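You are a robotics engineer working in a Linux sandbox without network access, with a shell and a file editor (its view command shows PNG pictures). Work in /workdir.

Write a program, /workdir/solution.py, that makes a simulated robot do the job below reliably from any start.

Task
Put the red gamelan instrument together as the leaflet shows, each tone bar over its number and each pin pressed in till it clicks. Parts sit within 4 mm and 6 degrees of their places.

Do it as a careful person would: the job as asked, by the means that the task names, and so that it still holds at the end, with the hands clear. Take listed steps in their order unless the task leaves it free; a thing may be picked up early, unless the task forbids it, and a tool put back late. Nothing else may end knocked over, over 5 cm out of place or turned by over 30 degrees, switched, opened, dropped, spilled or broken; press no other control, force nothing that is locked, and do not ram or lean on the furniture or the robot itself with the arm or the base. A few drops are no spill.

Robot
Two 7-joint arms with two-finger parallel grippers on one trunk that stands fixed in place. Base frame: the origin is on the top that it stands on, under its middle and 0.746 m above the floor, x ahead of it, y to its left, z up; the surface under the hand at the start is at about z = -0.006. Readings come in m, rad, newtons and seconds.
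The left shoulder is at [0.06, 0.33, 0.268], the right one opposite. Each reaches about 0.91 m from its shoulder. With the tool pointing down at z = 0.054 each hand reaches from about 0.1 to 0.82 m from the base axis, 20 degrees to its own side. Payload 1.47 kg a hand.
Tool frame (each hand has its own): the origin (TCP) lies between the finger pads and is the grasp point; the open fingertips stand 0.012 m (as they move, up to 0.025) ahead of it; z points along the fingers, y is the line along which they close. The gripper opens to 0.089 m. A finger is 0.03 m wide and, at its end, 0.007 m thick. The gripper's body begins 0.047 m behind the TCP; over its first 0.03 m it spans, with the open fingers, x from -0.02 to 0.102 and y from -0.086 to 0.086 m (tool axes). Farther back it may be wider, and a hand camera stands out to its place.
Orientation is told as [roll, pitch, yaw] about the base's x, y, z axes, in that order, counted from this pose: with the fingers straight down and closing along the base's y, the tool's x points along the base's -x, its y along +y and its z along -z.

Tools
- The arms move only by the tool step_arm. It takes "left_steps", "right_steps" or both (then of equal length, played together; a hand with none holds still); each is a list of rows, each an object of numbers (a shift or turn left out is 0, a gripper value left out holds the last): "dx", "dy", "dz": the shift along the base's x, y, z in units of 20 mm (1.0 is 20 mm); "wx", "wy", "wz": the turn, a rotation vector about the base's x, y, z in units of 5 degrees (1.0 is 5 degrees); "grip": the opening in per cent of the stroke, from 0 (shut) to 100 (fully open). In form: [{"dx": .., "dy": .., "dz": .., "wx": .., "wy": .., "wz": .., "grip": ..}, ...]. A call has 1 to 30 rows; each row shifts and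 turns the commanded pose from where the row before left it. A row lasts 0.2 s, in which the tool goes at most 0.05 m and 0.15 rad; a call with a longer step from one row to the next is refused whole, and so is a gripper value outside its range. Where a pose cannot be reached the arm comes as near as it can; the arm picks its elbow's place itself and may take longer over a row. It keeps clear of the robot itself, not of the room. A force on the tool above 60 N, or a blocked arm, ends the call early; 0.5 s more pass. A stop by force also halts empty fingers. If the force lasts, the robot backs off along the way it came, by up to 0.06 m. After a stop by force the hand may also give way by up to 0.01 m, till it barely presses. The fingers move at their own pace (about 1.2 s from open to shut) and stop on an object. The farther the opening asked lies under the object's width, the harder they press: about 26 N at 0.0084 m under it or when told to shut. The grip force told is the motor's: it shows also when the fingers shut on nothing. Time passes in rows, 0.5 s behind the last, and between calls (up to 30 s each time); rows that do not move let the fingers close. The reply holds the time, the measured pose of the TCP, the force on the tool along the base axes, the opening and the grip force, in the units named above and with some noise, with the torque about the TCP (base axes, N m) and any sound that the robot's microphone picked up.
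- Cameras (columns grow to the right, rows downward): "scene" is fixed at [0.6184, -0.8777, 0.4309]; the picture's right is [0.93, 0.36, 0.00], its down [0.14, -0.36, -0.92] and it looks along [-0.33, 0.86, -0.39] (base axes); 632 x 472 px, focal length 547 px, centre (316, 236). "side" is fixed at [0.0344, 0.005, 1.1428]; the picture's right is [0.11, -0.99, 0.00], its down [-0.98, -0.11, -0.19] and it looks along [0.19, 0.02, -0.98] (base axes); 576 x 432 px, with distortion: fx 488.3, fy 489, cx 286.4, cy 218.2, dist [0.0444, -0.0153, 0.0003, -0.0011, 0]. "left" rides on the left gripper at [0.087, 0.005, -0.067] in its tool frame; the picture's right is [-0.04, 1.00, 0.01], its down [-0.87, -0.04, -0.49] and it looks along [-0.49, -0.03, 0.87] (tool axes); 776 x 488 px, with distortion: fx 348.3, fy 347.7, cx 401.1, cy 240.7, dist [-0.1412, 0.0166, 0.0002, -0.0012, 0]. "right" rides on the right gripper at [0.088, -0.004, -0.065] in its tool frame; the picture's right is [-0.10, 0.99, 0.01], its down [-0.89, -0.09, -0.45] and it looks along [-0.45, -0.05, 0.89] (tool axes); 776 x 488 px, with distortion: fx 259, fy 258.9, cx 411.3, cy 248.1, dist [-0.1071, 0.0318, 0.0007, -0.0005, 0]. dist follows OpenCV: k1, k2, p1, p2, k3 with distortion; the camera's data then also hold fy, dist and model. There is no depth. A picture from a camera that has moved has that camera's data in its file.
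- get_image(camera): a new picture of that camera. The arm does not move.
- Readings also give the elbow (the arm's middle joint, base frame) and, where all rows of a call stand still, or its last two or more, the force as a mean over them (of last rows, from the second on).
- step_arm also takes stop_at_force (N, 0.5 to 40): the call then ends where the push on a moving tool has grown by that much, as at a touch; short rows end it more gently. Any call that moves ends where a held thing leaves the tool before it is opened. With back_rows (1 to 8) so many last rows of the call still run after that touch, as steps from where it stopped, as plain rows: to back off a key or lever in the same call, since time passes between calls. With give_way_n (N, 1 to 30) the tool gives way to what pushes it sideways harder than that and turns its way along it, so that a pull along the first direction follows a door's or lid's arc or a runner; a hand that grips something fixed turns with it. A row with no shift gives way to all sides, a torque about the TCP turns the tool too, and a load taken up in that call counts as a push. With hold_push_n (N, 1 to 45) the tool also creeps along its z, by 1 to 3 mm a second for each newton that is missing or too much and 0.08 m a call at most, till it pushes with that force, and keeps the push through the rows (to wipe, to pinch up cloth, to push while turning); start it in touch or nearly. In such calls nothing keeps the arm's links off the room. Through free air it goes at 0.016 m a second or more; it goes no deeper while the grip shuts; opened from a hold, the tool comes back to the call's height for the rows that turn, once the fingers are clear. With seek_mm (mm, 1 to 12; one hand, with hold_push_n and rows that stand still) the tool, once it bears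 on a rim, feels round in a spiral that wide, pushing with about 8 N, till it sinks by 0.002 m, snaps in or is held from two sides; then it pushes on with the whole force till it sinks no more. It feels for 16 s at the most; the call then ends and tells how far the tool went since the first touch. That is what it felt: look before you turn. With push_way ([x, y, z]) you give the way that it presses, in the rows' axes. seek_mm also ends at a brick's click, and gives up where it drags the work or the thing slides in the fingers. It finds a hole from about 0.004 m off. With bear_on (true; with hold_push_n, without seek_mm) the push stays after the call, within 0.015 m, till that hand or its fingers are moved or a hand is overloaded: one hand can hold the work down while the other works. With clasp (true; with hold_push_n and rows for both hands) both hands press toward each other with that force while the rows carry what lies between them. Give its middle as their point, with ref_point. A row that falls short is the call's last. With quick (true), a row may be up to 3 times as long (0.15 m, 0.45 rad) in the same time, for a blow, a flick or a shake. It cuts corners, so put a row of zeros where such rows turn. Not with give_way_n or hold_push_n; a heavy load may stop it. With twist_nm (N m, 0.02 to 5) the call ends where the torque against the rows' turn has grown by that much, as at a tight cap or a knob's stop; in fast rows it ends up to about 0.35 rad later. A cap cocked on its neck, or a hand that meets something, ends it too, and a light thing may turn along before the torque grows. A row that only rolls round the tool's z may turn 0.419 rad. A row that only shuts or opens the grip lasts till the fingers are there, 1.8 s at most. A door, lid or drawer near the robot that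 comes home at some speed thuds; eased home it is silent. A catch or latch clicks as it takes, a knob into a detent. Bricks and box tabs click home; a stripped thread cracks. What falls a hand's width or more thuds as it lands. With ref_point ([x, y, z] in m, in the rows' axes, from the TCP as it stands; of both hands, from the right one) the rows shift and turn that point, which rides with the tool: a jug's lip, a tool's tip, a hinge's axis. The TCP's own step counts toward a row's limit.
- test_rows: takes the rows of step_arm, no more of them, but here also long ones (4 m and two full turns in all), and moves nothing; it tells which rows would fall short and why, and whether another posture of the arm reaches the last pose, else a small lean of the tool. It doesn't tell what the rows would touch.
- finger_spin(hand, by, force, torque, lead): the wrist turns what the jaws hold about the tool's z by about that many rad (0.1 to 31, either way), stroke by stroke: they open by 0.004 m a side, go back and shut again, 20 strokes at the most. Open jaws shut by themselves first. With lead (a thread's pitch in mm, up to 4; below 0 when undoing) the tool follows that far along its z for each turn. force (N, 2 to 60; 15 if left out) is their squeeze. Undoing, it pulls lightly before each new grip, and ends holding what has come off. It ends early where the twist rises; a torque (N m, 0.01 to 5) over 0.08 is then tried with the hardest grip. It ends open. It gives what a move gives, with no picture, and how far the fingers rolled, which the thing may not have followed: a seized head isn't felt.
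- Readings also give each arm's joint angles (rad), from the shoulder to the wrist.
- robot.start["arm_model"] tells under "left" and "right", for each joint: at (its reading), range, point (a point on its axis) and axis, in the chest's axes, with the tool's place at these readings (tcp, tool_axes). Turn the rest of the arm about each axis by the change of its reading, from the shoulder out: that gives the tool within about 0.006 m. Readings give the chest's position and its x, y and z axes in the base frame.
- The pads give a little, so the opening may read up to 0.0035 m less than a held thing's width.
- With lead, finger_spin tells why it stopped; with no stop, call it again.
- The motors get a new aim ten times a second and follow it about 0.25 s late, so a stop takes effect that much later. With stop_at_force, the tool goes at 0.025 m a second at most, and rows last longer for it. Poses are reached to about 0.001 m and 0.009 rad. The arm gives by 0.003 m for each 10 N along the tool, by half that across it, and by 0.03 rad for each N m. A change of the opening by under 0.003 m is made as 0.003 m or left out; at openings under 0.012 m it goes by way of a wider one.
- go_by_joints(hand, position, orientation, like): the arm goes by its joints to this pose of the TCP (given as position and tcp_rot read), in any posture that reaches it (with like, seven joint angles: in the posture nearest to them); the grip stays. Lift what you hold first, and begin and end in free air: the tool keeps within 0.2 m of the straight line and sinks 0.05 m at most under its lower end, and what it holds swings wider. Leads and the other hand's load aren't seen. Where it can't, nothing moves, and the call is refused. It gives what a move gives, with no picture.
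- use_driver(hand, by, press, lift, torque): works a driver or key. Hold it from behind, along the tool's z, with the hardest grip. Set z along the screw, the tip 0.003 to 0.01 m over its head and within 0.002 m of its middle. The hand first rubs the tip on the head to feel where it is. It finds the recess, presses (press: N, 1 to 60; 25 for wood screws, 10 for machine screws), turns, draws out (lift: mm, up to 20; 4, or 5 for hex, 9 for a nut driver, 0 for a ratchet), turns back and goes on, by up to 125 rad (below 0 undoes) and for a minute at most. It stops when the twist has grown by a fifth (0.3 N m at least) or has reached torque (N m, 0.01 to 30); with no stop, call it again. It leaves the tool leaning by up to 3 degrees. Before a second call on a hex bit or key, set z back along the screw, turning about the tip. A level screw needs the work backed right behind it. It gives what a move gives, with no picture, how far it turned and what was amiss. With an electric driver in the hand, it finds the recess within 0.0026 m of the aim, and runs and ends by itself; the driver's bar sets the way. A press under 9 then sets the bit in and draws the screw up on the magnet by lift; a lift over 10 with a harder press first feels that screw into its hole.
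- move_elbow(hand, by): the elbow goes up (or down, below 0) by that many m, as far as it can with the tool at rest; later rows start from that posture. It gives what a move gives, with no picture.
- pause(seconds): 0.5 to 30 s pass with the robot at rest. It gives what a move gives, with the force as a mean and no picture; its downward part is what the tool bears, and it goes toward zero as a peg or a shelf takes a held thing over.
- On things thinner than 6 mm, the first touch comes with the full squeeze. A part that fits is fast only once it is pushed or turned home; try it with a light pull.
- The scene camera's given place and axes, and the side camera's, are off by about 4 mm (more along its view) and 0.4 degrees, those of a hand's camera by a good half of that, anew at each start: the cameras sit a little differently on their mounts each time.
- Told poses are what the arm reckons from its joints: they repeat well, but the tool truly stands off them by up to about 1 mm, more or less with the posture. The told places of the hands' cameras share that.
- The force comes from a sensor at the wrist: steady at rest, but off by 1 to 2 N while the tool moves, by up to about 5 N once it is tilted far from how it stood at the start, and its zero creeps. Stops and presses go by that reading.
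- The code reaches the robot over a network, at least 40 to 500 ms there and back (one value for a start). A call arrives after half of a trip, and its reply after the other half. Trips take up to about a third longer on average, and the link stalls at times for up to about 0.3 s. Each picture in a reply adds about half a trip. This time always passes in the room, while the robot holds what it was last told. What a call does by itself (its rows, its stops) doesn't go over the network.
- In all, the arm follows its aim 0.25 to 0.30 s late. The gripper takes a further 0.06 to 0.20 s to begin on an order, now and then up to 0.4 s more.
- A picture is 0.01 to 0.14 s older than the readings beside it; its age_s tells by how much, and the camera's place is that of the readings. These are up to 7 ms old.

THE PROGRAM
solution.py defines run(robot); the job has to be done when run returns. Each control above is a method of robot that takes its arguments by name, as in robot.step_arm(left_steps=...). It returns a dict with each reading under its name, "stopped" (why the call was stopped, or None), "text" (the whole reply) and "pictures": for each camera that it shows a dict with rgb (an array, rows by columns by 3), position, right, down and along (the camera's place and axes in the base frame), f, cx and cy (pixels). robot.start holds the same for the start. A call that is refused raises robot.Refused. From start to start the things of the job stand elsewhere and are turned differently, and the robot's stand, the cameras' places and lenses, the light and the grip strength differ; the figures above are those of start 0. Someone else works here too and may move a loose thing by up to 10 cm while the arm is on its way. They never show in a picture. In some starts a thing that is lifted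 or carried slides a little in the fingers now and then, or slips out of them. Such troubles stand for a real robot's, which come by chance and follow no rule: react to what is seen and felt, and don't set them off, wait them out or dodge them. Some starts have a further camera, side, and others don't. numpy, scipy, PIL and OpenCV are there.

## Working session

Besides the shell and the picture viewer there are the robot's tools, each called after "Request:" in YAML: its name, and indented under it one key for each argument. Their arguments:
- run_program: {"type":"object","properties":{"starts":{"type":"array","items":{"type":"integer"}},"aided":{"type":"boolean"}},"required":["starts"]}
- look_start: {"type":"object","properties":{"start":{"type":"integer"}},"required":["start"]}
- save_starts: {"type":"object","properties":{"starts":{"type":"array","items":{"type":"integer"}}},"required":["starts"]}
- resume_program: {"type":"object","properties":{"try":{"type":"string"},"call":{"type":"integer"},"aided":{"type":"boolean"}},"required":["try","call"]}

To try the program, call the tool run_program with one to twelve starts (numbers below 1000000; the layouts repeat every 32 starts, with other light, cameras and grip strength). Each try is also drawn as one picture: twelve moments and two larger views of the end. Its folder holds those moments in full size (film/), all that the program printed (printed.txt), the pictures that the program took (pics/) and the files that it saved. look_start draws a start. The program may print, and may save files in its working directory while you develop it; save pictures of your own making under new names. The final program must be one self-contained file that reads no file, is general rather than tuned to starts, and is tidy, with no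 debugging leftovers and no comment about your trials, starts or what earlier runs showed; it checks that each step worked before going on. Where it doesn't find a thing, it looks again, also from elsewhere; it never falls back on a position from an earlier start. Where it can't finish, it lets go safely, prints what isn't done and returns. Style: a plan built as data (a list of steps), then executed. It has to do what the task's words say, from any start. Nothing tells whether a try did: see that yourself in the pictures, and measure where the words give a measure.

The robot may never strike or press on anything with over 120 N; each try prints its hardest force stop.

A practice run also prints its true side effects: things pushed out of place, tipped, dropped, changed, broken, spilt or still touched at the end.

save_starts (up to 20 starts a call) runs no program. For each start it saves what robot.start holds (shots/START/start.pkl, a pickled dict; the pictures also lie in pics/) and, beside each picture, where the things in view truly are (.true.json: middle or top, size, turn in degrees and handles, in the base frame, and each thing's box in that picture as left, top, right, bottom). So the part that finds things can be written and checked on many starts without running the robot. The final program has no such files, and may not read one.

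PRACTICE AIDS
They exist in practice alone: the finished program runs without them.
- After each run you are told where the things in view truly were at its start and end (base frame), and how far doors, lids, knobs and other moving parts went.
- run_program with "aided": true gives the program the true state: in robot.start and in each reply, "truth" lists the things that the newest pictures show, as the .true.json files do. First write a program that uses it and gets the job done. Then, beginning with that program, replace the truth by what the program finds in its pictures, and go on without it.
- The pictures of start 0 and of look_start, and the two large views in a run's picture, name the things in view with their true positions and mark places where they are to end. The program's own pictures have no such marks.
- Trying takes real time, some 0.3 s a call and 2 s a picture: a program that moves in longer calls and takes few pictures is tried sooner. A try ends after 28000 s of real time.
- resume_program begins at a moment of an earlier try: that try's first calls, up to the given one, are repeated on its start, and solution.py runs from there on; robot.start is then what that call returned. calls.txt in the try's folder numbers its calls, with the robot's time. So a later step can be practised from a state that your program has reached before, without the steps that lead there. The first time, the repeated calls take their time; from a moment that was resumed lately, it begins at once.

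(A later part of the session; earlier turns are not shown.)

Request:
run_program:
  starts: [64,65,66,67,68,69,70,71,73,74,77,91]

```text
start 64: the program ran to its end; ended at 2601 s after 1430 calls; force stops 0; side effects: none; picture: runs/026_start64/film.png
truly, at the start (base frame, m): saron trough middle [0.297, 0.015, 0.035], turned -89.0 degrees; tone bar middle [0.277, -0.404, 0.019], turned 180.0 degrees; tone bar middle [0.152, 0.413, 0.017], turned 179.0 degrees; tone bar middle [0.334, -0.413, 0.019], turned 1.0 degrees; tone bar middle [0.304, 0.416, 0.017], turned 0.0 degrees; tone bar middle [0.233, 0.411, 0.017], turned -12.0 degrees; tone bar middle [0.375, 0.445, 0.017], turned -3.0 degrees; tone bar middle [0.209, -0.393, 0.019], turned 176.0 degrees; end scroll middle [0.526, 0.305, 0.018], turned -40.0 degrees; end scroll middle [0.474, -0.193, 0.051], turned 112.0 degrees; wooden mallet middle [0.436, -0.363, 0.024], turned -109.0 degrees; bar pin middle [0.56, 0.339, 0.0], turned 98.0 degrees; bar pin middle [0.168, 0.026, 0.002], turned -87.0 degrees; bar pin middle [0.498, 0.432, 0.002], turned 137.0 degrees; bar pin middle [0.5, -0.058, 0.002], turned -115.0 degrees; bar pin middle [0.411, 0.048, 0.002], turned -169.0 degrees
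truly, at the end (base frame, m): saron trough middle [0.297, 0.015, 0.035], turned -89.0 degrees; tone bar middle [0.32, 0.2, 0.061], turned -89.0 degrees; tone bar middle [0.32, 0.138, 0.061], turned -89.0 degrees; tone bar middle [0.323, 0.077, 0.061], turned -89.0 degrees; tone bar middle [0.324, 0.014, 0.061], turned -89.0 degrees; tone bar middle [0.325, -0.048, 0.061], turned -89.0 degrees; tone bar middle [0.326, -0.108, 0.061], turned -89.0 degrees; tone bar middle [0.327, -0.169, 0.061], turned -89.0 degrees; end scroll middle [0.526, 0.305, 0.018], turned -40.0 degrees; end scroll middle [0.474, -0.193, 0.051], turned 112.0 degrees; wooden mallet middle [0.436, -0.363, 0.024], turned -109.0 degrees; bar pin middle [0.278, 0.014, 0.057], turned -94.0 degrees; bar pin middle [0.268, 0.137, 0.057], turned -55.0 degrees; bar pin middle [0.273, 0.076, 0.057], turned 83.0 degrees; bar pin middle [0.287, -0.108, 0.057], turned -175.0 degrees; bar pin middle [0.263, 0.199, 0.057], turned -101.0 degrees
Trying to lay tone bar 2 over its number: the tone bar 2 slipped
Trying to lay tone bar 2 over its number: the tone bar 2 has turned in the fingers
Trying to press in the pin of tone bar 7: the fingers cannot get at the pin
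Trying to press in the pin of tone bar 7: the fingers cannot get at the pin
halted
real 3379 cpu 577 sim 2601 calls 1430 MB 590

start 65: the program ran to its end; ended at 1291 s after 691 calls; force stops 0; side effects: none; picture: runs/026_start65/film.png
truly, at the start (base frame, m): saron trough middle [0.292, 0.181, 0.032], turned -92.0 degrees; tone bar middle [0.099, 0.526, 0.017], turned -176.0 degrees; tone bar middle [0.247, 0.528, 0.017], turned -4.0 degrees; tone bar middle [0.333, -0.246, 0.017], turned -7.0 degrees; tone bar middle [0.389, -0.262, 0.017], turned -13.0 degrees; tone bar middle [0.332, 0.51, 0.017], turned -11.0 degrees; tone bar middle [0.175, 0.533, 0.017], turned -4.0 degrees; tone bar middle [0.266, -0.246, 0.017], turned 158.0 degrees; end scroll middle [0.496, 0.338, 0.046], turned -114.0 degrees; end scroll middle [0.592, -0.174, 0.013], turned 73.0 degrees; wooden mallet middle [0.505, -0.192, 0.022], turned -88.0 degrees; bar pin middle [0.438, 0.486, 0.001], turned 105.0 degrees; bar pin middle [0.45, 0.124, 0.002], turned -104.0 degrees; bar pin middle [0.586, 0.443, 0.002], turned -157.0 degrees; bar pin middle [0.492, 0.506, 0.002], turned -81.0 degrees; bar pin middle [0.549, 0.041, 0.002], turned -81.0 degrees
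truly, at the end (base frame, m): saron trough middle [0.292, 0.181, 0.032], turned -92.0 degrees; tone bar middle [0.321, 0.347, 0.055], turned -91.0 degrees; tone bar middle [0.319, 0.291, 0.055], turned -92.0 degrees; tone bar middle [0.318, 0.236, 0.055], turned -91.0 degrees; tone bar middle [0.316, 0.182, 0.055], turned -91.0 degrees; tone bar middle [0.314, 0.124, 0.055], turned -91.0 degrees; tone bar middle [0.313, 0.069, 0.055], turned -92.0 degrees; tone bar middle [0.311, 0.014, 0.055], turned -92.0 degrees; end scroll middle [0.31, -0.044, 0.072], turned -91.0 degrees; end scroll middle [0.322, 0.406, 0.072], turned 88.0 degrees; wooden mallet middle [0.213, 0.19, 0.028], turned -91.0 degrees; bar pin middle [0.274, 0.182, 0.052], turned -86.0 degrees; bar pin middle [0.278, 0.071, 0.052], turned 86.0 degrees; bar pin middle [0.27, 0.293, 0.053], turned 78.0 degrees; bar pin middle [0.272, 0.237, 0.052], turned -94.0 degrees; bar pin middle [0.268, 0.348, 0.052], turned 85.0 degrees
Trying to press in the pin of tone bar 2: the pin slipped
Trying to fit the left scroll: the left hand did not get hold of the scroll
The instrument is complete.
real 1814 cpu 198 sim 1291 calls 691 MB 404

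start 66: the program ran to its end; ended at 1585 s after 812 calls; force stops 0; side effects: none; picture: runs/026_start66/film.png
truly, at the start (base frame, m): saron trough middle [0.288, -0.2, 0.033], turned -90.0 degrees; tone bar middle [0.29, -0.572, 0.018], turned 173.0 degrees; tone bar middle [0.36, 0.205, 0.017], turned -2.0 degrees; tone bar middle [0.142, 0.169, 0.017], turned -174.0 degrees; tone bar middle [0.271, 0.205, 0.017], turned 17.0 degrees; tone bar middle [0.367, -0.591, 0.018], turned -2.0 degrees; tone bar middle [0.213, 0.192, 0.017], turned -169.0 degrees; tone bar middle [0.222, -0.561, 0.018], turned 158.0 degrees; end scroll middle [0.537, 0.119, 0.014], turned -29.0 degrees; end scroll middle [0.578, -0.488, 0.014], turned -79.0 degrees; wooden mallet middle [0.45, -0.589, 0.023], turned -98.0 degrees; bar pin middle [0.504, -0.162, 0.001], turned -165.0 degrees; bar pin middle [0.503, -0.226, 0.001], turned 82.0 degrees; bar pin middle [0.515, -0.07, 0.001], turned 104.0 degrees; bar pin middle [0.416, -0.076, 0.001], turned 140.0 degrees; bar pin middle [0.458, -0.34, 0.001], turned 14.0 degrees
truly, at the end (base frame, m): saron trough middle [0.287, -0.2, 0.033], turned -90.0 degrees; tone bar middle [0.311, -0.026, 0.057], turned -90.0 degrees; tone bar middle [0.311, -0.085, 0.057], turned -90.0 degrees; tone bar middle [0.312, -0.143, 0.057], turned -89.0 degrees; tone bar middle [0.313, -0.201, 0.057], turned -90.0 degrees; tone bar middle [0.313, -0.258, 0.057], turned -89.0 degrees; tone bar middle [0.313, -0.316, 0.057], turned -90.0 degrees; tone bar middle [0.313, -0.374, 0.057], turned -90.0 degrees; end scroll middle [0.314, -0.435, 0.075], turned -90.0 degrees; end scroll middle [0.311, 0.035, 0.075],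 turned 90.0 degrees; wooden mallet middle [0.204, -0.192, 0.029], turned -89.0 degrees; bar pin middle [0.269, -0.2, 0.054], turned 78.0 degrees; bar pin middle [0.261, -0.084, 0.054], turned -91.0 degrees; bar pin middle [0.265, -0.142, 0.054], turned 90.0 degrees; bar pin middle [0.276, -0.316, 0.053], turned -166.0 degrees; bar pin middle [0.257, -0.027, 0.054], turned -85.0 degrees
Trying to press in the pin of tone bar 6: the pin is no longer where it was
The instrument is complete.
real 2117 cpu 227 sim 1585 calls 812 MB 443

start 67: the program did not end by itself; ended at 909 s after 410 calls; force stops 0; side effects: none; picture: runs/026_start67/film.png
truly, at the start (base frame, m): saron trough middle [0.28, 0.21, 0.033], turned -79.0 degrees; tone bar middle [0.282, -0.202, 0.017], turned 169.0 degrees; tone bar middle [0.217, 0.563, 0.016], turned 19.0 degrees; tone bar middle [0.351, -0.227, 0.017], turned 172.0 degrees; tone bar middle [0.222, -0.189, 0.017], turned 162.0 degrees; tone bar middle [0.356, 0.59, 0.016], turned -168.0 degrees; tone bar middle [0.44, 0.621, 0.016], turned 12.0 degrees; tone bar middle [0.283, 0.574, 0.016], turned -155.0 degrees; end scroll middle [0.442, 0.43, 0.048], turned -101.0 degrees; end scroll middle [0.625, -0.094, 0.014], turned -33.0 degrees; wooden mallet middle [0.447, -0.213, 0.022], turned -90.0 degrees; bar pin middle [0.518, 0.198, 0.001], turned -30.0 degrees; bar pin middle [0.511, 0.441, 0.001], turned 86.0 degrees; bar pin middle [0.641, 0.497, 0.001], turned -13.0 degrees; bar pin middle [0.429, 0.293, 0.001], turned 78.0 degrees; bar pin middle [0.542, -0.056, 0.001], turned 98.0 degrees
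truly, at the end (base frame, m): saron trough middle [0.28, 0.21, 0.033], turned -79.0 degrees; tone bar middle [0.273, 0.387, 0.057], turned -80.0 degrees; tone bar middle [0.283, 0.329, 0.057], turned -79.0 degrees; tone bar middle [0.295, 0.272, 0.057], turned -80.0 degrees; tone bar middle [0.306, 0.213, 0.057], turned -79.0 degrees; tone bar middle [0.316, 0.157, 0.057], turned -80.0 degrees; tone bar middle [0.327, 0.1, 0.057], turned -79.0 degrees; tone bar middle [0.337, 0.042, 0.057], turned -80.0 degrees; end scroll middle [0.442, 0.43, 0.048], turned -101.0 degrees; end scroll middle [0.625, -0.094, 0.014], turned -33.0 degrees; wooden mallet middle [0.447, -0.213, 0.022], turned -90.0 degrees; bar pin middle [0.518, 0.198, 0.001], turned -30.0 degrees; bar pin middle [0.248, 0.263, 0.054], turned -78.0 degrees; bar pin middle [0.225, -0.149, 0.002], turned 19.0 degrees; bar pin middle [0.429, 0.293, 0.001], turned 78.0 degrees; bar pin middle [0.219, 0.377, 0.054], turned -6.0 degrees
Trying to press in the pin of tone bar 2: the pin slipped

start 68: the program ran to its end; ended at 1490 s after 803 calls; force stops 0; side effects: none; picture: runs/026_start68/film.png
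truly, at the start (base frame, m): saron trough middle [0.31, 0.05, 0.038], turned -88.0 degrees; tone bar middle [0.349, 0.467, 0.022], turned -8.0 degrees; tone bar middle [0.283, -0.361, 0.022], turned 154.0 degrees; tone bar middle [0.281, 0.483, 0.022], turned -177.0 degrees; tone bar middle [0.202, 0.471, 0.022], turned -169.0 degrees; tone bar middle [0.413, 0.465, 0.022], turned -2.0 degrees; tone bar middle [0.353, -0.377, 0.022], turned 151.0 degrees; tone bar middle [0.226, -0.333, 0.022], turned 163.0 degrees; end scroll middle [0.458, 0.238, 0.053], turned -90.0 degrees; end scroll middle [0.683, -0.296, 0.019], turned -156.0 degrees; wooden mallet middle [0.497, -0.321, 0.028], turned -91.0 degrees; bar pin middle [0.548, 0.345, 0.006], turned -3.0 degrees; bar pin middle [0.522, 0.193, 0.006], turned 138.0 degrees; bar pin middle [0.482, -0.085, 0.006], turned -176.0 degrees; bar pin middle [0.439, 0.041, 0.006], turned -85.0 degrees; bar pin middle [0.559, -0.226, 0.006], turned 149.0 degrees
truly, at the end (base frame, m): saron trough middle [0.31, 0.05, 0.038], turned -88.0 degrees; tone bar middle [0.331, 0.227, 0.062], turned -88.0 degrees; tone bar middle [0.333, 0.168, 0.062], turned -88.0 degrees; tone bar middle [0.335, 0.109, 0.062], turned -89.0 degrees; tone bar middle [0.335, 0.05, 0.062], turned -88.0 degrees; tone bar middle [0.337, -0.01, 0.062], turned -89.0 degrees; tone bar middle [0.339, -0.067, 0.062], turned -88.0 degrees; tone bar middle [0.34, -0.127, 0.062], turned -89.0 degrees; end scroll middle [0.329, 0.29, 0.081], turned 92.0 degrees; end scroll middle [0.341, -0.19, 0.081], turned -88.0 degrees; wooden mallet middle [0.226, 0.056, 0.034], turned -88.0 degrees; bar pin middle [0.286, 0.108, 0.059], turned -81.0 degrees;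 bar pin middle [0.291, 0.049, 0.059], turned -83.0 degrees; bar pin middle [0.281, 0.167, 0.059], turned -77.0 degrees; bar pin middle [0.306, -0.128, 0.06], turned 80.0 degrees; bar pin middle [0.276, 0.226, 0.059], turned 94.0 degrees
The instrument is complete.
real 1924 cpu 197 sim 1490 calls 803 MB 483

start 69: the program ran to its end; ended at 1715 s after 761 calls; force stops 1, the hardest at 88 N; side effects: none; picture: runs/026_start69/film.png
truly, at the start (base frame, m): saron trough middle [0.306, 0.183, 0.037], turned -96.0 degrees; tone bar middle [0.155, -0.166, 0.023], turned 152.0 degrees; tone bar middle [0.374, 0.555, 0.023], turned -174.0 degrees; tone bar middle [0.244, -0.207, 0.023], turned -14.0 degrees; tone bar middle [0.223, 0.553, 0.023], turned -177.0 degrees; tone bar middle [0.305, 0.542, 0.023], turned -11.0 degrees; tone bar middle [0.111, -0.131, 0.023], turned 150.0 degrees; tone bar middle [0.442, 0.549, 0.023], turned -174.0 degrees; end scroll middle [0.588, 0.495, 0.018], turned 179.0 degrees; end scroll middle [0.149, 0.078, 0.018], turned -163.0 degrees; wooden mallet middle [0.351, -0.203, 0.027], turned -75.0 degrees; bar pin middle [0.439, 0.225, 0.006], turned 164.0 degrees; bar pin middle [0.511, 0.026, 0.006], turned -61.0 degrees; bar pin middle [0.543, 0.274, 0.006], turned -86.0 degrees; bar pin middle [0.464, 0.018, 0.006], turned 7.0 degrees; bar pin middle [0.446, 0.276, 0.006], turned 59.0 degrees
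truly, at the end (base frame, m): saron trough middle [0.306, 0.183, 0.037], turned -96.0 degrees; tone bar middle [0.347, 0.351, 0.06], turned -95.0 degrees; tone bar middle [0.343, 0.295, 0.06], turned -96.0 degrees; tone bar middle [0.337, 0.237, 0.06], turned -96.0 degrees; tone bar middle [0.332, 0.18, 0.06], turned -96.0 degrees; tone bar middle [0.326, 0.123, 0.06], turned -96.0 degrees; tone bar middle [0.32, 0.066, 0.06], turned -96.0 degrees; tone bar middle [0.315, 0.01, 0.06], turned -96.0 degrees; end scroll middle [0.308, -0.049, 0.078], turned -96.0 degrees; end scroll middle [0.353, 0.41, 0.078], turned 84.0 degrees; wooden mallet middle [0.226, 0.199, 0.033], turned -95.0 degrees; bar pin middle [0.282, 0.014, 0.058], turned -106.0 degrees; bar pin middle [0.292, 0.299, 0.057], turned -95.0 degrees; bar pin middle [0.288, 0.185, 0.057], turned -85.0 degrees; bar pin middle [0.29, 0.242, 0.057], turned -81.0 degrees; bar pin middle [0.284, 0.071, 0.057], turned -85.0 degrees
Trying to lay tone bar 4 over its number: the tone bar 4 slipped
Trying to press in the pin of tone bar 5: the fingers did not get hold of the pin
Trying to press in the pin of tone bar 7: the right hand did not get hold of the pin
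The instrument is complete.
real 2207 cpu 240 sim 1715 calls 761 MB 414

start 70: the program ran to its end; ended at 1253 s after 659 calls; force stops 0; side effects: none; picture: runs/026_start70/film.png
truly, at the start (base frame, m): saron trough middle [0.26, 0.168, 0.029], turned -84.0 degrees; tone bar middle [0.298, -0.204, 0.018], turned 166.0 degrees; tone bar middle [0.33, 0.518, 0.019], turned 1.0 degrees; tone bar middle [0.201, 0.505, 0.019], turned 3.0 degrees; tone bar middle [0.366, -0.228, 0.018], turned 157.0 degrees; tone bar middle [0.225, -0.166, 0.018], turned 163.0 degrees; tone bar middle [0.394, 0.552, 0.019], turned 178.0 degrees; tone bar middle [0.258, 0.524, 0.019], turned 4.0 degrees; end scroll middle [0.538, 0.457, 0.012], turned 23.0 degrees; end scroll middle [0.622, -0.227, 0.012], turned 85.0 degrees; wooden mallet middle [0.454, -0.173, 0.02], turned -85.0 degrees; bar pin middle [0.51, 0.091, 0.0], turned 15.0 degrees; bar pin middle [0.408, 0.173, 0.0], turned -49.0 degrees; bar pin middle [0.515, -0.026, 0.0], turned -7.0 degrees; bar pin middle [0.526, -0.175, 0.0], turned 146.0 degrees; bar pin middle [0.409, 0.307, 0.0], turned 124.0 degrees
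truly, at the end (base frame, m): saron trough middle [0.26, 0.168, 0.029], turned -84.0 degrees; tone bar middle [0.267, 0.332, 0.052], turned -84.0 degrees; tone bar middle [0.272, 0.278, 0.052], turned -84.0 degrees; tone bar middle [0.279, 0.224, 0.052], turned -83.0 degrees; tone bar middle [0.285, 0.171, 0.052], turned -84.0 degrees; tone bar middle [0.291, 0.117, 0.052], turned -85.0 degrees; tone bar middle [0.295, 0.063, 0.052], turned -84.0 degrees; tone bar middle [0.301, 0.01, 0.052], turned -84.0 degrees; end scroll middle [0.308, -0.046, 0.068], turned -84.0 degrees; end scroll middle [0.26, 0.387, 0.068], turned 96.0 degrees; wooden mallet middle [0.184, 0.166, 0.026], turned -84.0 degrees; bar pin middle [0.234, 0.219, 0.049], turned -71.0 degrees; bar pin middle [0.261, 0.06, 0.049], turned 80.0 degrees; bar pin middle [0.225, 0.272, 0.049], turned -175.0 degrees; bar pin middle [0.216, 0.325, 0.049], turned -84.0 degrees; bar pin middle [0.253, 0.113, 0.049], turned -98.0 degrees
The instrument is complete.
real 1722 cpu 171 sim 1253 calls 659 MB 403

start 71: the program ran to its end; ended at 1618 s after 753 calls; force stops 0; side effects: none; picture: runs/026_start71/film.png
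truly, at the start (base frame, m): saron trough middle [0.272, -0.006, 0.034], turned -89.0 degrees; tone bar middle [0.349, 0.407, 0.018], turned -14.0 degrees; tone bar middle [0.319, -0.396, 0.018], turned -178.0 degrees; tone bar middle [0.257, -0.384, 0.018], turned -2.0 degrees; tone bar middle [0.44, 0.379, 0.018], turned 169.0 degrees; tone bar middle [0.267, 0.433, 0.018], turned 174.0 degrees; tone bar middle [0.176, -0.392, 0.018], turned 161.0 degrees; end scroll middle [0.567, 0.284, 0.015], turned -14.0 degrees; end scroll middle [0.549, -0.297, 0.015], turned -82.0 degrees; wooden mallet middle [0.411, -0.366, 0.024], turned -92.0 degrees; bar pin middle [0.515, -0.126, 0.002], turned 4.0 degrees; bar pin middle [0.51, -0.015, 0.002], turned -103.0 degrees; bar pin middle [0.529, 0.13, 0.002], turned -41.0 degrees; bar pin middle [0.422, -0.048, 0.002], turned 74.0 degrees; bar pin middle [0.544, 0.024, 0.002], turned 8.0 degrees; bar pin middle [0.522, 0.072, 0.002], turned 107.0 degrees
truly, at the end (base frame, m): saron trough middle [0.272, -0.006, 0.034], turned -89.0 degrees; tone bar middle [0.295, 0.172, 0.059], turned -89.0 degrees; tone bar middle [0.295, 0.112, 0.059], turned -89.0 degrees; tone bar middle [0.297, 0.055, 0.059], turned -88.0 degrees; tone bar middle [0.298, -0.005, 0.059], turned -89.0 degrees; tone bar middle [0.299, -0.065, 0.059], turned -89.0 degrees; tone bar middle [0.3, -0.125, 0.059], turned -89.0 degrees; tone bar middle [0.3, -0.183, 0.059], turned -89.0 degrees; end scroll middle [0.302, -0.246, 0.077], turned -89.0 degrees; end scroll middle [0.293, 0.235, 0.077], turned 91.0 degrees; wooden mallet middle [0.186, 0.0, 0.03], turned -89.0 degrees; bar pin middle [0.244, 0.112, 0.056], turned -102.0 degrees; bar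 pin middle [0.248, 0.053, 0.056], turned -85.0 degrees; bar pin middle [0.253, -0.006, 0.056], turned 127.0 degrees; bar pin middle [0.267, -0.184, 0.055], turned -27.0 degrees; bar pin middle [0.257, -0.066, 0.056], turned -121.0 degrees
Trying to press in the pin of tone bar 1: the pin slipped
Trying to press in the pin of tone bar 7: the pin slipped
Trying to press in the pin of tone bar 7: the right arm cannot get out of the way
The instrument is complete.
real 2057 cpu 183 sim 1618 calls 753 MB 421

start 73: the program ran to its end; ended at 1736 s after 869 calls; force stops 0; side effects: none; picture: runs/026_start73/film.png
truly, at the start (base frame, m): saron trough middle [0.324, -0.058, 0.033], turned -94.0 degrees; tone bar middle [0.327, 0.293, 0.017], turned 167.0 degrees; tone bar middle [0.283, -0.446, 0.017], turned -24.0 degrees; tone bar middle [0.376, -0.46, 0.017], turned -24.0 degrees; tone bar middle [0.39, 0.301, 0.017], turned 164.0 degrees; tone bar middle [0.231, -0.418, 0.017], turned 160.0 degrees; tone bar middle [0.208, 0.339, 0.017], turned 168.0 degrees; tone bar middle [0.274, 0.314, 0.017], turned 169.0 degrees; end scroll middle [0.503, 0.157, 0.049], turned -75.0 degrees; end scroll middle [0.166, -0.243, 0.013], turned 74.0 degrees; wooden mallet middle [0.533, -0.47, 0.006], turned 96.0 degrees; bar pin middle [0.446, -0.143, 0.0], turned -18.0 degrees; bar pin middle [0.537, -0.246, 0.0], turned -109.0 degrees; bar pin middle [0.542, -0.339, 0.0], turned 16.0 degrees; bar pin middle [0.537, -0.133, 0.0], turned 68.0 degrees; bar pin middle [0.523, -0.21, 0.0], turned 84.0 degrees
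truly, at the end (base frame, m): saron trough middle [0.324, -0.058, 0.033], turned -94.0 degrees; tone bar middle [0.362, 0.122, 0.058], turned -93.0 degrees; tone bar middle [0.356, 0.061, 0.058], turned -93.0 degrees; tone bar middle [0.353, 0.001, 0.058], turned -93.0 degrees; tone bar middle [0.35, -0.06, 0.058], turned -94.0 degrees; tone bar middle [0.345, -0.121, 0.058], turned -94.0 degrees; tone bar middle [0.342, -0.18, 0.058], turned -93.0 degrees; tone bar middle [0.337, -0.242, 0.058], turned -94.0 degrees; end scroll middle [0.335, -0.306, 0.077], turned -94.0 degrees; end scroll middle [0.364, 0.185, 0.077], turned 87.0 degrees; wooden mallet middle [0.237, -0.044, 0.029], turned -94.0 degrees; bar pin middle [0.304, -0.239, 0.055], turned -36.0 degrees; bar pin middle [0.304, -0.179, 0.055], turned 103.0 degrees; bar pin middle [0.304, 0.064, 0.055], turned -87.0 degrees; bar pin middle [0.304, 0.004, 0.055], turned -87.0 degrees; bar pin middle [0.304, -0.118, 0.055], turned 93.0 degrees
Trying to press in the pin of tone bar 3: the fingers did not get hold of the pin
Trying to press in the pin of tone bar 7: the pin slipped
Trying to press in the pin of tone bar 7: the pin slipped
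Trying to lay the mallet in its cradles: the mallet is not seen in its place
The instrument is complete.
real 2327 cpu 243 sim 1736 calls 869 MB 404

start 74: the program ran to its end; ended at 2602 s after 1411 calls; force stops 0; side effects: none; picture: runs/026_start74/film.png
truly, at the start (base frame, m): saron trough middle [0.313, 0.007, 0.039], turned -83.0 degrees; tone bar middle [0.332, 0.391, 0.022], turned -158.0 degrees; tone bar middle [0.19, 0.363, 0.022], turned -176.0 degrees; tone bar middle [0.379, -0.369, 0.021], turned -176.0 degrees; tone bar middle [0.317, -0.375, 0.021], turned -168.0 degrees; tone bar middle [0.268, 0.378, 0.022], turned 16.0 degrees; tone bar middle [0.254, -0.397, 0.021], turned 11.0 degrees; tone bar middle [0.414, 0.421, 0.022], turned 24.0 degrees; end scroll middle [0.558, 0.318, 0.019], turned 174.0 degrees; end scroll middle [0.501, -0.199, 0.054], turned 101.0 degrees; wooden mallet middle [0.46, -0.471, 0.011], turned 3.0 degrees; bar pin middle [0.513, -0.032, 0.021], turned 171.0 degrees; bar pin middle [0.116, 0.003, 0.006], turned -88.0 degrees; bar pin middle [0.539, -0.06, 0.006], turned 80.0 degrees; bar pin middle [0.558, -0.105, 0.006], turned -165.0 degrees; bar pin middle [0.549, 0.063, 0.006], turned 154.0 degrees
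truly, at the end (base frame, m): saron trough middle [0.313, 0.007, 0.039], turned -83.0 degrees; tone bar middle [0.318, 0.191, 0.064], turned -84.0 degrees; tone bar middle [0.325, 0.131, 0.064], turned -83.0 degrees; tone bar middle [0.333, 0.071, 0.064], turned -84.0 degrees; tone bar middle [0.339, 0.01, 0.064], turned -83.0 degrees; tone bar middle [0.346, -0.051, 0.064], turned -83.0 degrees; tone bar middle [0.354, -0.109, 0.064], turned -83.0 degrees; tone bar middle [0.359, -0.171, 0.064], turned -83.0 degrees; end scroll middle [0.558, 0.318, 0.019], turned 174.0 degrees; end scroll middle [0.501, -0.199, 0.054], turned 101.0 degrees; wooden mallet middle [0.46, -0.471, 0.011], turned 3.0 degrees; bar pin middle [0.528, -0.028, 0.021], turned 155.0 degrees; bar pin middle [0.305, -0.055, 0.061], turned 98.0 degrees; bar pin middle [0.294, 0.005, 0.061], turned -87.0 degrees; bar pin middle [0.272, 0.125, 0.061], turned -67.0 degrees; bar pin middle [0.283, 0.065, 0.061], turned 84.0 degrees
Trying to press in the pin of tone bar 2: the pin slipped
Trying to press in the pin of tone bar 4: the pin slipped
Trying to press in the pin of tone bar 6: the fingers did not get hold of the pin
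Trying to press in the pin of tone bar 7: the pin is no longer where it was
Trying to press in the pin of tone bar 7: the pin is no longer where it was
halted
real 3323 cpu 588 sim 2602 calls 1411 MB 545

start 77: the program ran to its end; ended at 1634 s after 813 calls; force stops 0; side effects: none; picture: runs/026_start77/film.png
truly, at the start (base frame, m): saron trough middle [0.287, -0.201, 0.032], turned -95.0 degrees; tone bar middle [0.191, -0.604, 0.017], turned -155.0 degrees; tone bar middle [0.389, 0.182, 0.018], turned 3.0 degrees; tone bar middle [0.451, 0.192, 0.018], turned 5.0 degrees; tone bar middle [0.303, 0.18, 0.018], turned -172.0 degrees; tone bar middle [0.263, -0.556, 0.017], turned -164.0 degrees; tone bar middle [0.236, 0.184, 0.018], turned 15.0 degrees; tone bar middle [0.142, -0.635, 0.017], turned -151.0 degrees; end scroll middle [0.59, 0.114, 0.013], turned 107.0 degrees; end scroll middle [0.44, -0.416, 0.046], turned 96.0 degrees; wooden mallet middle [0.514, -0.565, 0.022], turned -95.0 degrees; bar pin middle [0.496, -0.284, 0.001], turned -34.0 degrees; bar pin middle [0.378, 0.07, 0.001], turned 143.0 degrees; bar pin middle [0.414, -0.133, 0.001], turned 165.0 degrees; bar pin middle [0.089, -0.227, 0.001], turned -125.0 degrees; bar pin middle [0.433, -0.098, 0.015], turned -5.0 degrees
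truly, at the end (base frame, m): saron trough middle [0.287, -0.201, 0.032], turned -95.0 degrees; tone bar middle [0.326, -0.033, 0.055], turned -95.0 degrees; tone bar middle [0.322, -0.09, 0.055], turned -95.0 degrees; tone bar middle [0.317, -0.147, 0.055], turned -95.0 degrees; tone bar middle [0.312, -0.204, 0.055], turned -95.0 degrees; tone bar middle [0.308, -0.26, 0.055], turned -95.0 degrees; tone bar middle [0.303, -0.317, 0.055], turned -94.0 degrees; tone bar middle [0.299, -0.374, 0.055], turned -95.0 degrees; end scroll middle [0.293, -0.434, 0.073], turned -95.0 degrees; end scroll middle [0.33, 0.028, 0.073], turned 85.0 degrees; wooden mallet middle [0.207, -0.188, 0.028], turned -95.0 degrees; bar pin middle [0.273, -0.028, 0.052], turned 66.0 degrees; bar pin middle [0.269, -0.199, 0.052], turned 86.0 degrees; bar pin middle [0.265, -0.371, 0.052], turned 82.0 degrees; bar pin middle [0.27, -0.142, 0.053], turned -18.0 degrees; bar pin middle [0.267, -0.314, 0.054], turned -172.0 degrees
Trying to lay tone bar 7 over its number: the tone bar 7 slipped
Trying to press in the pin of tone bar 6: the fingers did not get hold of the pin
The instrument is complete.
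real 2178 cpu 247 sim 1634 calls 813 MB 467

start 91: the program ran to its end; ended at 1619 s after 811 calls; force stops 0; side effects: none; picture: runs/026_start91/film.png
truly, at the start (base frame, m): saron trough middle [0.271, -0.192, 0.028], turned -97.0 degrees; tone bar middle [0.133, -0.569, 0.016], turned -33.0 degrees; tone bar middle [0.325, 0.191, 0.015], turned -18.0 degrees; tone bar middle [0.4, 0.185, 0.015], turned -21.0 degrees; tone bar middle [0.201, 0.265, 0.015], turned -41.0 degrees; tone bar middle [0.271, 0.237, 0.015], turned -24.0 degrees; tone bar middle [0.194, -0.588, 0.016], turned -38.0 degrees; tone bar middle [0.076, -0.513, 0.016], turned -59.0 degrees; end scroll middle [0.433, -0.036, 0.042], turned -110.0 degrees; end scroll middle [0.565, -0.511, 0.01], turned -143.0 degrees; wooden mallet middle [0.383, -0.558, 0.018], turned -134.0 degrees; bar pin middle [0.534, -0.115, -0.003], turned 122.0 degrees; bar pin middle [0.526, -0.262, -0.002], turned -169.0 degrees; bar pin middle [0.529, -0.199, -0.002], turned -108.0 degrees; bar pin middle [0.449, 0.123, -0.002], turned 96.0 degrees; bar pin middle [0.519, 0.031, -0.002], turned 170.0 degrees
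truly, at the end (base frame, m): saron trough middle [0.271, -0.192, 0.028], turned -97.0 degrees; tone bar middle [0.316, -0.028, 0.051], turned -97.0 degrees; tone bar middle [0.309, -0.084, 0.051], turned -97.0 degrees; tone bar middle [0.303, -0.14, 0.051], turned -97.0 degrees; tone bar middle [0.295, -0.196, 0.051], turned -97.0 degrees; tone bar middle [0.288, -0.251, 0.051], turned -97.0 degrees; tone bar middle [0.282, -0.306, 0.051], turned -96.0 degrees; tone bar middle [0.275, -0.362, 0.051], turned -96.0 degrees; end scroll middle [0.322, 0.03, 0.069], turned 83.0 degrees; end scroll middle [0.268, -0.421, 0.069], turned -97.0 degrees; wooden mallet middle [0.193, -0.175, 0.024], turned -97.0 degrees; bar pin middle [0.25, -0.246, 0.048], turned 77.0 degrees; bar pin middle [0.26, -0.078, 0.048], turned -84.0 degrees; bar pin middle [0.263, -0.022, 0.048], turned 83.0 degrees; bar pin middle [0.257, -0.134, 0.048], turned 82.0 degrees; bar pin middle [0.253, -0.19, 0.049], turned 73.0 degrees
The instrument is complete.
real 2230 cpu 297 sim 1619 calls 811 MB 512
```

```bash
cd /workdir; tail -12 runs/026_start67/log.txt | cut -c1-200; cat runs/026_start67/printed.txt | tail; tail -3 runs/026_start67/calls.txt | cut -c1-300; ls -la --time-style=full-iso runs/026_start67 runs/026_start67/d | sort -k6,7 | tail -8; df -h . /tmp; dmesg 2>/dev/null | tail -5; cat /sys/fs/cgroup/memory.events /sys/fs/cgroup/memory.max 2>/dev/null
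```

```text
[399 889s]    . r st [ 0.1 -0.9 -3. ] p [246.9 264.6 106.5] F [-1.4 -0.8 12.7] w 0.0
[400 890s]    . r st [ 0.2 -0.5 -3. ] p [247.4 264.  103.5] F [-2.1 -0.1 12.5] w 0.0 heard: snap
[401 892s]    . r st [ 0.4  3.8 27. ] p [247.1 263.5 121. ] F [-0.7  0.   0.4] w 0.0
[402 893s]    . r st [ 0.   0.  57.3] p [247.7 264.2 177.8] F [-0.5  0.5  0.5] w 0.0
[402 893s] >> carry_out e83 press in the pin of tone bar 4
[403 896s]    . r go  p [ 462.  -119.5  483.5] F [-0.9  0.7  1.4] w 0.0
[404 899s]    . r go  p [ 216.7 -485.2  559.8] F [-0.7  0.4  1.1] w 0.0
[405 903s]    . l go  p [426.6 445.1 173.8] F [ 0.4  0.9 -0.2] w 14.0
[407 906s]    . l st [ 31.8 -64.4  -1. ] p [458.1 380.7 173.1] F [0.1 0.3 0.1] w 14.0
[409 908s]    . l st [  1.8 -75.    2.1] p [460.3 305.3 175.8] F [-0.2  0.4 -0.1] w 14.0
[410 908s] take_stock e84 pin 0.07 -> <pin [496.  385.9   0.6] 0.87> (1.9s)
[410 908s] choose e85 <pin [496.  385.9   0.6] 0.87> -> Way(3.4 left use 1 c 1.1 w 5 o 17) (1.6s)
Trying to press in the pin of tone bar 2: the pin slipped
408 905.8 s get_image
409 908.0 s step_arm
410 908.4 s get_image
-rw-r--r-- 1 agent agent  932031 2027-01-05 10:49:44.606912500 +0000 e85_choose.gz
-rw-r--r--  1 agent agent   36837 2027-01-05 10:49:51.274912200 +0000 log.txt
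drwxr-xr-x  2 agent agent    4096 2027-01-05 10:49:51.298912199 +0000 d
drwxr-xr-x 2 agent agent    4096 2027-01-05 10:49:51.298912199 +0000 .
-rw-r--r-- 1 agent agent  710176 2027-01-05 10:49:51.646912184 +0000 e86_pick_up.gz
drwxr-xr-x  2 agent agent    4096 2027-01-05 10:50:13.758911191 +0000 film
drwxr-xr-x  5 agent agent    4096 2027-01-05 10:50:14.438911160 +0000 .
drwxr-xr-x 5 agent agent    4096 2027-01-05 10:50:14.438911160 +0000 ..
Filesystem      Size  Used Avail Use% Mounted on
/dev/vda        252G   21G   61G  26% /
/dev/vda        252G   21G   61G  26% /
```

```bash
cd /workdir && grep -n '!! carry_out\|make_room\|thud\|STOP' runs/026_start{64,69,74}/log.txt | cut -c14-200; cat tap.py | head -80
```

```text
t64/log.txt:68:[76 160s] !! carry_out e12 the tone bar 2 slipped
t64/log.txt:94:[99 203s] !! carry_out e16 the tone bar 2 has turned in the fingers
t64/log.txt:583:[544 1050s] make_room e101 <pin [422.5  84.5   2. ] 0.75> -> True (1.2s)
t64/log.txt:725:[713 1372s] make_room e123 <pin [411.1  47.4   2. ] 0.56> -> False (0.0s)
t64/log.txt:997:[1089 2036s] make_room e164 <pin [ 70.6 389.9   2. ] 0.43> -> False (0.0s)
t64/log.txt:998:[1089 2036s] !! carry_out e131 the fingers cannot get at the pin
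t64/log.txt:1137:[1304 2387s] make_room e187 <pin [  69.5 -269.     2. ] 0.41> -> False (0.0s)
t64/log.txt:1138:[1304 2387s] !! carry_out e165 the fingers cannot get at the pin
t69/log.txt:130:[130 301s] !! carry_out e26 the tone bar 4 slipped
t69/log.txt:468:[433 968s] make_room e87 <pin [439.3 224.1   5.7] 0.90> -> True (1.6s)
t69/log.txt:483:[446 1007s] !! carry_out e83 the fingers did not get hold of the pin
t69/log.txt:545:[500 1131s] make_room e104 <pin [445.  275.6   5.7] 0.91> -> False (0.0s)
t69/log.txt:646:[594 1354s] !! carry_out e108 the right hand did not get hold of the pin
t74/log.txt:300:[279 543s] !! carry_out e60 the pin slipped
t74/log.txt:425:[391 774s] !! carry_out e79 the pin slipped
t74/log.txt:560:[516 1022s] make_room e104 <pin [525.7 -14.4   5.2] 0.81> -> False (0.0s)
t74/log.txt:571:[525 1050s] !! carry_out e101 the fingers did not get hold of the pin
t74/log.txt:582:[535 1064s] make_room e109 <pin [525.5 -14.5   5.2] 0.87> -> False (0.0s)
t74/log.txt:806:[833 1614s] !! carry_out e117 the pin is no longer where it was
t74/log.txt:956:[1058 2005s] make_room e166 <pin [ 451.6 -117.2   11.6] 0.42> -> True (0.4s)
t74/log.txt:1086:[1249 2338s] !! carry_out e143 the pin is no longer where it was

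# ======================= development tap (never in the final file) =======================
import pickle, time, os, sys, io, traceback, types
np.set_printoptions(precision=1, suppress=True, linewidth=200)
G = globals(); D = types.SimpleNamespace(n=0, t=0, log=None, job=None, plan=None, ev=0, truth=None, t0=time.time())
def say(*a):
    if D.log: print(f"[{D.n} {D.t:.0f}s]", *a, file=D.log, flush=True)
    else: print(*a)
class Pk(pickle.Pickler):
    def persistent_id(self, o):
        if isinstance(o, View): return ('view', o.path, o.frame.tolist(), getattr(o, 'gains', None), o.depth.astype(np.float16).tobytes())
        if isinstance(o, Kind): return ('kind', o.name, float(o.scale))
        if isinstance(o, Tap): return ('robot',)
        if isinstance(o, Step): return ('step', o.task, float(o.kind.scale))
        if isinstance(o, (Way, Goal, Step, Meeting)): return ('tuple', type(o).__name__, tuple(o))
        if isinstance(o, type) and G.get(o.__name__) is o and o.__name__ in OWN: return ('class', o.__name__)
OWN = 'Part Room Body Stock Planner Job Arm Solid Clutter'.split()
KINDS, VIEWS = {}, {}
def plan_of(scale):
    if scale not in KINDS: KINDS[scale] = _build_plan(scale)
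    return KINDS[scale]
_build_plan = build_plan
def build_plan(scale): return plan_of(float(scale))
class Un(pickle.Unpickler):
    def persistent_load(self, p):
        if p[0] == 'view':
            if p[1] not in VIEWS:
                cam, pic = pickle.load(open(p[1], 'rb')); pic['rgb'] = cv2.imdecode(pic['rgb'], 1)
                v = View.__new__(View); _view_init(v, cam, pic, [], MAST[:1]); v.path = p[1]; v.raw = pic['rgb']
                v.correct(inv(v.frame) @ np.array(p[2]), np.ones(3) if p[3] is None else p[3])
                v.depth = np.frombuffer(p[4], np.float16).astype(float).reshape(v.depth.shape); VIEWS[p[1]] = v
            return VIEWS[p[1]]
        if p[0] == 'kind': return next(s.kind for s in plan_of(p[2]) if s.kind.name == p[1])
        if p[0] == 'step': return next(s for s in plan_of(p[2]) if s.task == p[1])
        if p[0] == 'tuple': return G[p[1]](*p[2]) if len(p[2]) == len(G[p[1]]._fields) else p[2]
        return G[p[1]] if p[0] == 'class' else None
def dump(o, f):
    import gzip
    with gzip.open(f, 'wb', 1) as h: Pk(h).dump(o)
def undump(f):
    import gzip
    return Un(gzip.open(f, 'rb')).load()
_view_init, _correct = View.__init__, View.correct
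def view_init(self, camera, picture, solids, balls):
    _view_init(self, camera, picture, solids, balls)
    if D.log:
        self.path = f'{D.dir}/v{D.n}.pkl'; pickle.dump((camera, dict(picture, rgb=cv2.imencode('.png', picture['rgb'], [cv2.IMWRITE_PNG_COMPRESSION, 1])[1])), open(f'd/v{D.n}.pkl', 'wb'))
def correct(self, fix, gains): self.gains = np.array(gains).tolist(); _correct(self, fix, gains)
View.__init__, View.correct = view_init, correct
class Halt(BaseException): pass
class Tap:
    def __init__(s, robot): s.robot, s.start, s.Refused = robot, robot.start, robot.Refused
    def __getattr__(s, name):
        def f(**k):
            D.n += 1
            try: r = getattr(s.robot, name)(**k)
            except s.Refused as e: say('REFUSED', name, k.get('hand'), D.job.body.joints(k.get('hand', 'left')).round(2).tolist(), np.round(k.get('like', []), 2).tolist(), e); raise
            if r.get('truth'): D.truth = r['truth']
            if name == 'get_image':
                for h, load in (D.job.body.loads.items() if hasattr(D.job, 'stock') and r.get('truth') else []):
                    if load and h == k['camera']:
                        T = D.job.body.tool(h); mid = {'pin': (0, -17, 0), 'scroll': (-12.5, 25, 0)}.get(load.kind.name, (0, 0, 0)); c = carry(T @ load.frame, np.array(mid) * MM * load.kind.scale)
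                        t = min(r['truth'], key=lambda t: norm(t['centre'] - c))
                        if norm(t['centre'] - c) < 0.05: say('   . HELD', load.kind.name, (t['centre'] - c) @ T[:3, :3] * 1e3, 'tilt', t.get('tilt'))
                return r
            D.t = r['time']; h = k.get('hand') or ('left' if 'left_steps' in k else 'right')
            extra = {a: b for a, b in r.items() if not a.startswith(('left', 'right', 'chest', 'head')) and a not in ('time', 'text', 'pictures', 'truth') and b}
            rows = k.get(h + '_steps', [])
            d = np.sum([[w.get(a, 0) * 20 for a in ('dx', 'dy', 'dz')] for w in rows], 0) if rows else ''
            say('   .', h[0], name[:2], d, *[f'{a[:9]}={b}' for a, b in k.items() if np.isscalar(b) and a != 'hand'], 'p', np.array(r[h + '_position']) * 1e3, 'F', np.array(r[h + '_contact_force']),
                f"w {r[h + '_gripper_width'] * 1e3:.1f}", *['TOUCH' if 'as much as was asked' in str(b) else f'{a}: {b}' for a, b in extra.items() if not a.startswith(('stopped ', 'stops so'))])
            if name == 'go_by_joints':
                q = np.array(r[h + '_joint angles']); B = D.job.body; A = B.arms[h]
                print(D.n, h, *B.joints(h), *np.round(k['like'], 3), *q, round(A.outreach(np.array([k['like']]))[0], 3), round(B.gap(h, q[None])[0], 3), round(r['time'] - B.now['time'], 2), file=open('joints.txt', 'a'))
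            if extra: print(D.n, r['text'], file=open('texts.txt', 'a'))
            if D.t > OPT.get('until', 1e9): raise Halt
            return r
        return f
def tw(f): return np.r_[f[:3, 3] * 1e3, np.degrees(Rotation.from_matrix(f[:3, :3]).as_rotvec())]
def show(o):
```

```bash
cd /workdir && ./evl 026_start64 520 1100 170 | grep -v "trough_drift\|seen_near" | head -90
```

```text
[524 1007s] >> press right press in the pin of b 4
[532 1018s] >> carry_out e98 press in the pin of b 5
[538 1025s] take_stock e99 pin 0.07 -> <pin [422 84 2. ] 0.75> <pin [411 48 2. ] 0.55>
[538 1025s] choose e100 <pin [422 84 2. ] 0.75> -> Way(28 right use 2 c 1.2 w 34 o 40)
[544 1050s] make_room e101 <pin [422 84 2. ] 0.75> -> True
[551 1058s] take_stock e102 pin 0.07 -> <pin [422 84 2. ] 0.82> <pin [411 47 2. ] 0.54>
[551 1058s] choose e103 <pin [422 84 2. ] 0.82> -> Way(7.9 right use 2 c 1.2 w 21 o 33)
[559 1082s] >> set_down e105 right
[574 1115s] take_stock e106 pin 0.07 -> <pin [97 -73 2. ] 0.89>
[574 1115s] choose e107 <pin [97 -73 2. ] 0.89> -> Way(3.7 right use 1 c 0.9 w 5 o 17)
[586 1142s] >> hand_over e109 right
[594 1159s] >> insert e110 left press in the pin of b 5
[607 1184s] >> press left press in the pin of b 5
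[615 1196s] >> carry_out e111 press in the pin of b 6
[621 1204s] take_stock e112 pin 0.07 -> <pin [410 47 2. ] 0.57>
[630 1221s] take_stock e113 pin 0.07 -> <pin [-22 315 2. ] 0.40> <pin [-35 316 20] 0.37> <pin [21 376 2. ] 0.36>
[637 1234s] take_stock e114 pin 0.07 -> <pin [474 -100 23 ] 0.35>
[645 1249s] take_stock e115 pin 0.07 -> <pin [69 -268 2. ] 0.40>
[652 1260s] take_stock e116 pin 0.07 ->
[658 1267s] take_stock e117 pin 0.07 -> <pin [65 390 2. ] 0.43>
[664 1275s] take_stock e118 pin 0.07 ->
[671 1287s] take_stock e119 pin 0.07 ->
[706 1342s] take_stock e120 pin -> <pin [410 49 2. ] 0.56> <pin [77 267 2. ] 0.44> <pin [2.8 59 74 ] 0.42> <pin [-25 313 2. ] 0.39> <pin [35 -276 2. ] 0.38> <pin [71 -269
[713 1372s] take_stock e121 pin 0.07 -> <pin [411 47 2. ] 0.56>
[713 1372s] choose e122 <pin [411 47 2. ] 0.56> -> Way(15 left use 2 c 2.5 w 53 o 59)
[713 1372s] make_room e123 <pin [411 47 2. ] 0.56> -> False
[722 1395s] >> set_down e125 left
[738 1429s] take_stock e126 pin 0.07 -> <pin [106 -77 2. ] 0.89>
[738 1429s] choose e127 <pin [106 -77 2. ] 0.89> -> Way(2.1 right use 1 c 0.5 w 5 o 17)
[746 1449s] >> hand_over e129 right
[754 1467s] >> insert e130 left press in the pin of b 6
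[765 1489s] >> press left press in the pin of b 6
[773 1501s] >> carry_out e131 press in the pin of b 7
[779 1507s] take_stock e132 pin 0.07 -> <pin [74 263 10] 0.39>
[787 1522s] take_stock e133 pin 0.07 ->
[795 1535s] take_stock e134 pin 0.07 ->
[801 1543s] take_stock e135 pin 0.07 -> <pin [51 -269 2. ] 0.37>
[838 1605s] take_stock e136 pin -> <pin [80 -267 13] 0.41> <pin [36 -268 25] 0.41> <pin [-17 305 26] 0.40> <pin [45 395 36] 0.39> <pin [20 410 64] 0.37> <pin [585 297 40 
[844 1632s] take_stock e137 pin 0.07 -> <pin [36 -270 27] 0.39> <pin [69 -269 2. ] 0.37>
[851 1642s] take_stock e138 pin 0.07 -> <pin [-19 315 2. ] 0.37>
[857 1651s] take_stock e139 pin 0.07 -> <pin [64 389 2. ] 0.42> <pin [90 383 2. ] 0.35>
[864 1660s] take_stock e140 pin 0.07 -> <pin [51 -269 2. ] 0.41>
[870 1671s] take_stock e141 pin 0.07 -> <pin [561 337 2. ] 0.43> <pin [561 248 2. ] 0.36>
[877 1684s] take_stock e142 pin 0.07 -> <pin [560 339 2. ] 0.37>
[883 1694s] take_stock e143 pin 0.07 -> <pin [73 390 2. ] 0.41>
[889 1702s] take_stock e144 pin 0.07 ->
[921 1747s] take_stock e145 pin -> <pin [115 -267 2. ] 0.45> <pin [85 383 2. ] 0.42> <pin [116 267 2. ] 0.42> <pin [-27 320 2. ] 0.42> <pin [71 391 2. ] 0.39> <pin [79 60
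[927 1770s] take_stock e146 pin 0.07 -> <pin [49 -269 2. ] 0.36>
[933 1780s] take_stock e147 pin 0.07 -> <pin [85 382 2. ] 0.40> <pin [67 390 2. ] 0.40>
[941 1792s] take_stock e148 pin 0.07 ->
[947 1802s] take_stock e149 pin 0.07 ->
[953 1810s] take_stock e150 pin 0.07 -> <pin [561 339 2. ] 0.42>
[960 1819s] take_stock e151 pin 0.07 ->
[968 1831s] take_stock e152 pin 0.07 ->
[974 1839s] take_stock e153 pin 0.07 -> <pin [71 -269 2. ] 0.39> <pin [36 -274 2. ] 0.37>
[1013 1899s] take_stock e154 pin -> <pin [116 -267 2. ] 0.42> <pin [54 241 57] 0.38> <pin [734 256 2. ] 0.37> <pin [75 -396 23] 0.35>
[1019 1916s] take_stock e155 pin 0.07 ->
[1019 1916s] take_stock e156 pin 0.2 -> <pin [18 -285 71] 0.40>
[1025 1927s] take_stock e157 pin 0.07 -> <pin [69 -268 2. ] 0.39>
[1031 1936s] take_stock e158 pin 0.07 -> <pin [72 -268 2. ] 0.37>
[1038 1948s] take_stock e159 pin 0.07 ->
[1045 1960s] take_stock e160 pin 0.07 ->
[1083 2014s] take_stock e161 pin -> <pin [20 405 43] 0.43> <pin [-20 315 14] 0.42> <pin [589 270 2. ] 0.41> <pin [73 -272 2. ] 0.37> <pin [38 387 13] 0.37> <pin [66 389 2
[1089 2036s] take_stock e162 pin 0.07 -> <pin [70 389 2. ] 0.43>
[1089 2036s] choose e163 <pin [70 389 2. ] 0.43> -> Way(1000 None )
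[1089 2036s] make_room e164 <pin [70 389 2. ] 0.43> -> False
[1089 2036s] !! carry_out e131 the fingers cannot get at the pin
[1089 2036s] >> carry_out e165 press in the pin of b 7
[1096 2046s] take_stock e166 pin 0.07 -> <pin [-8.2 347 14] 0.36>
```

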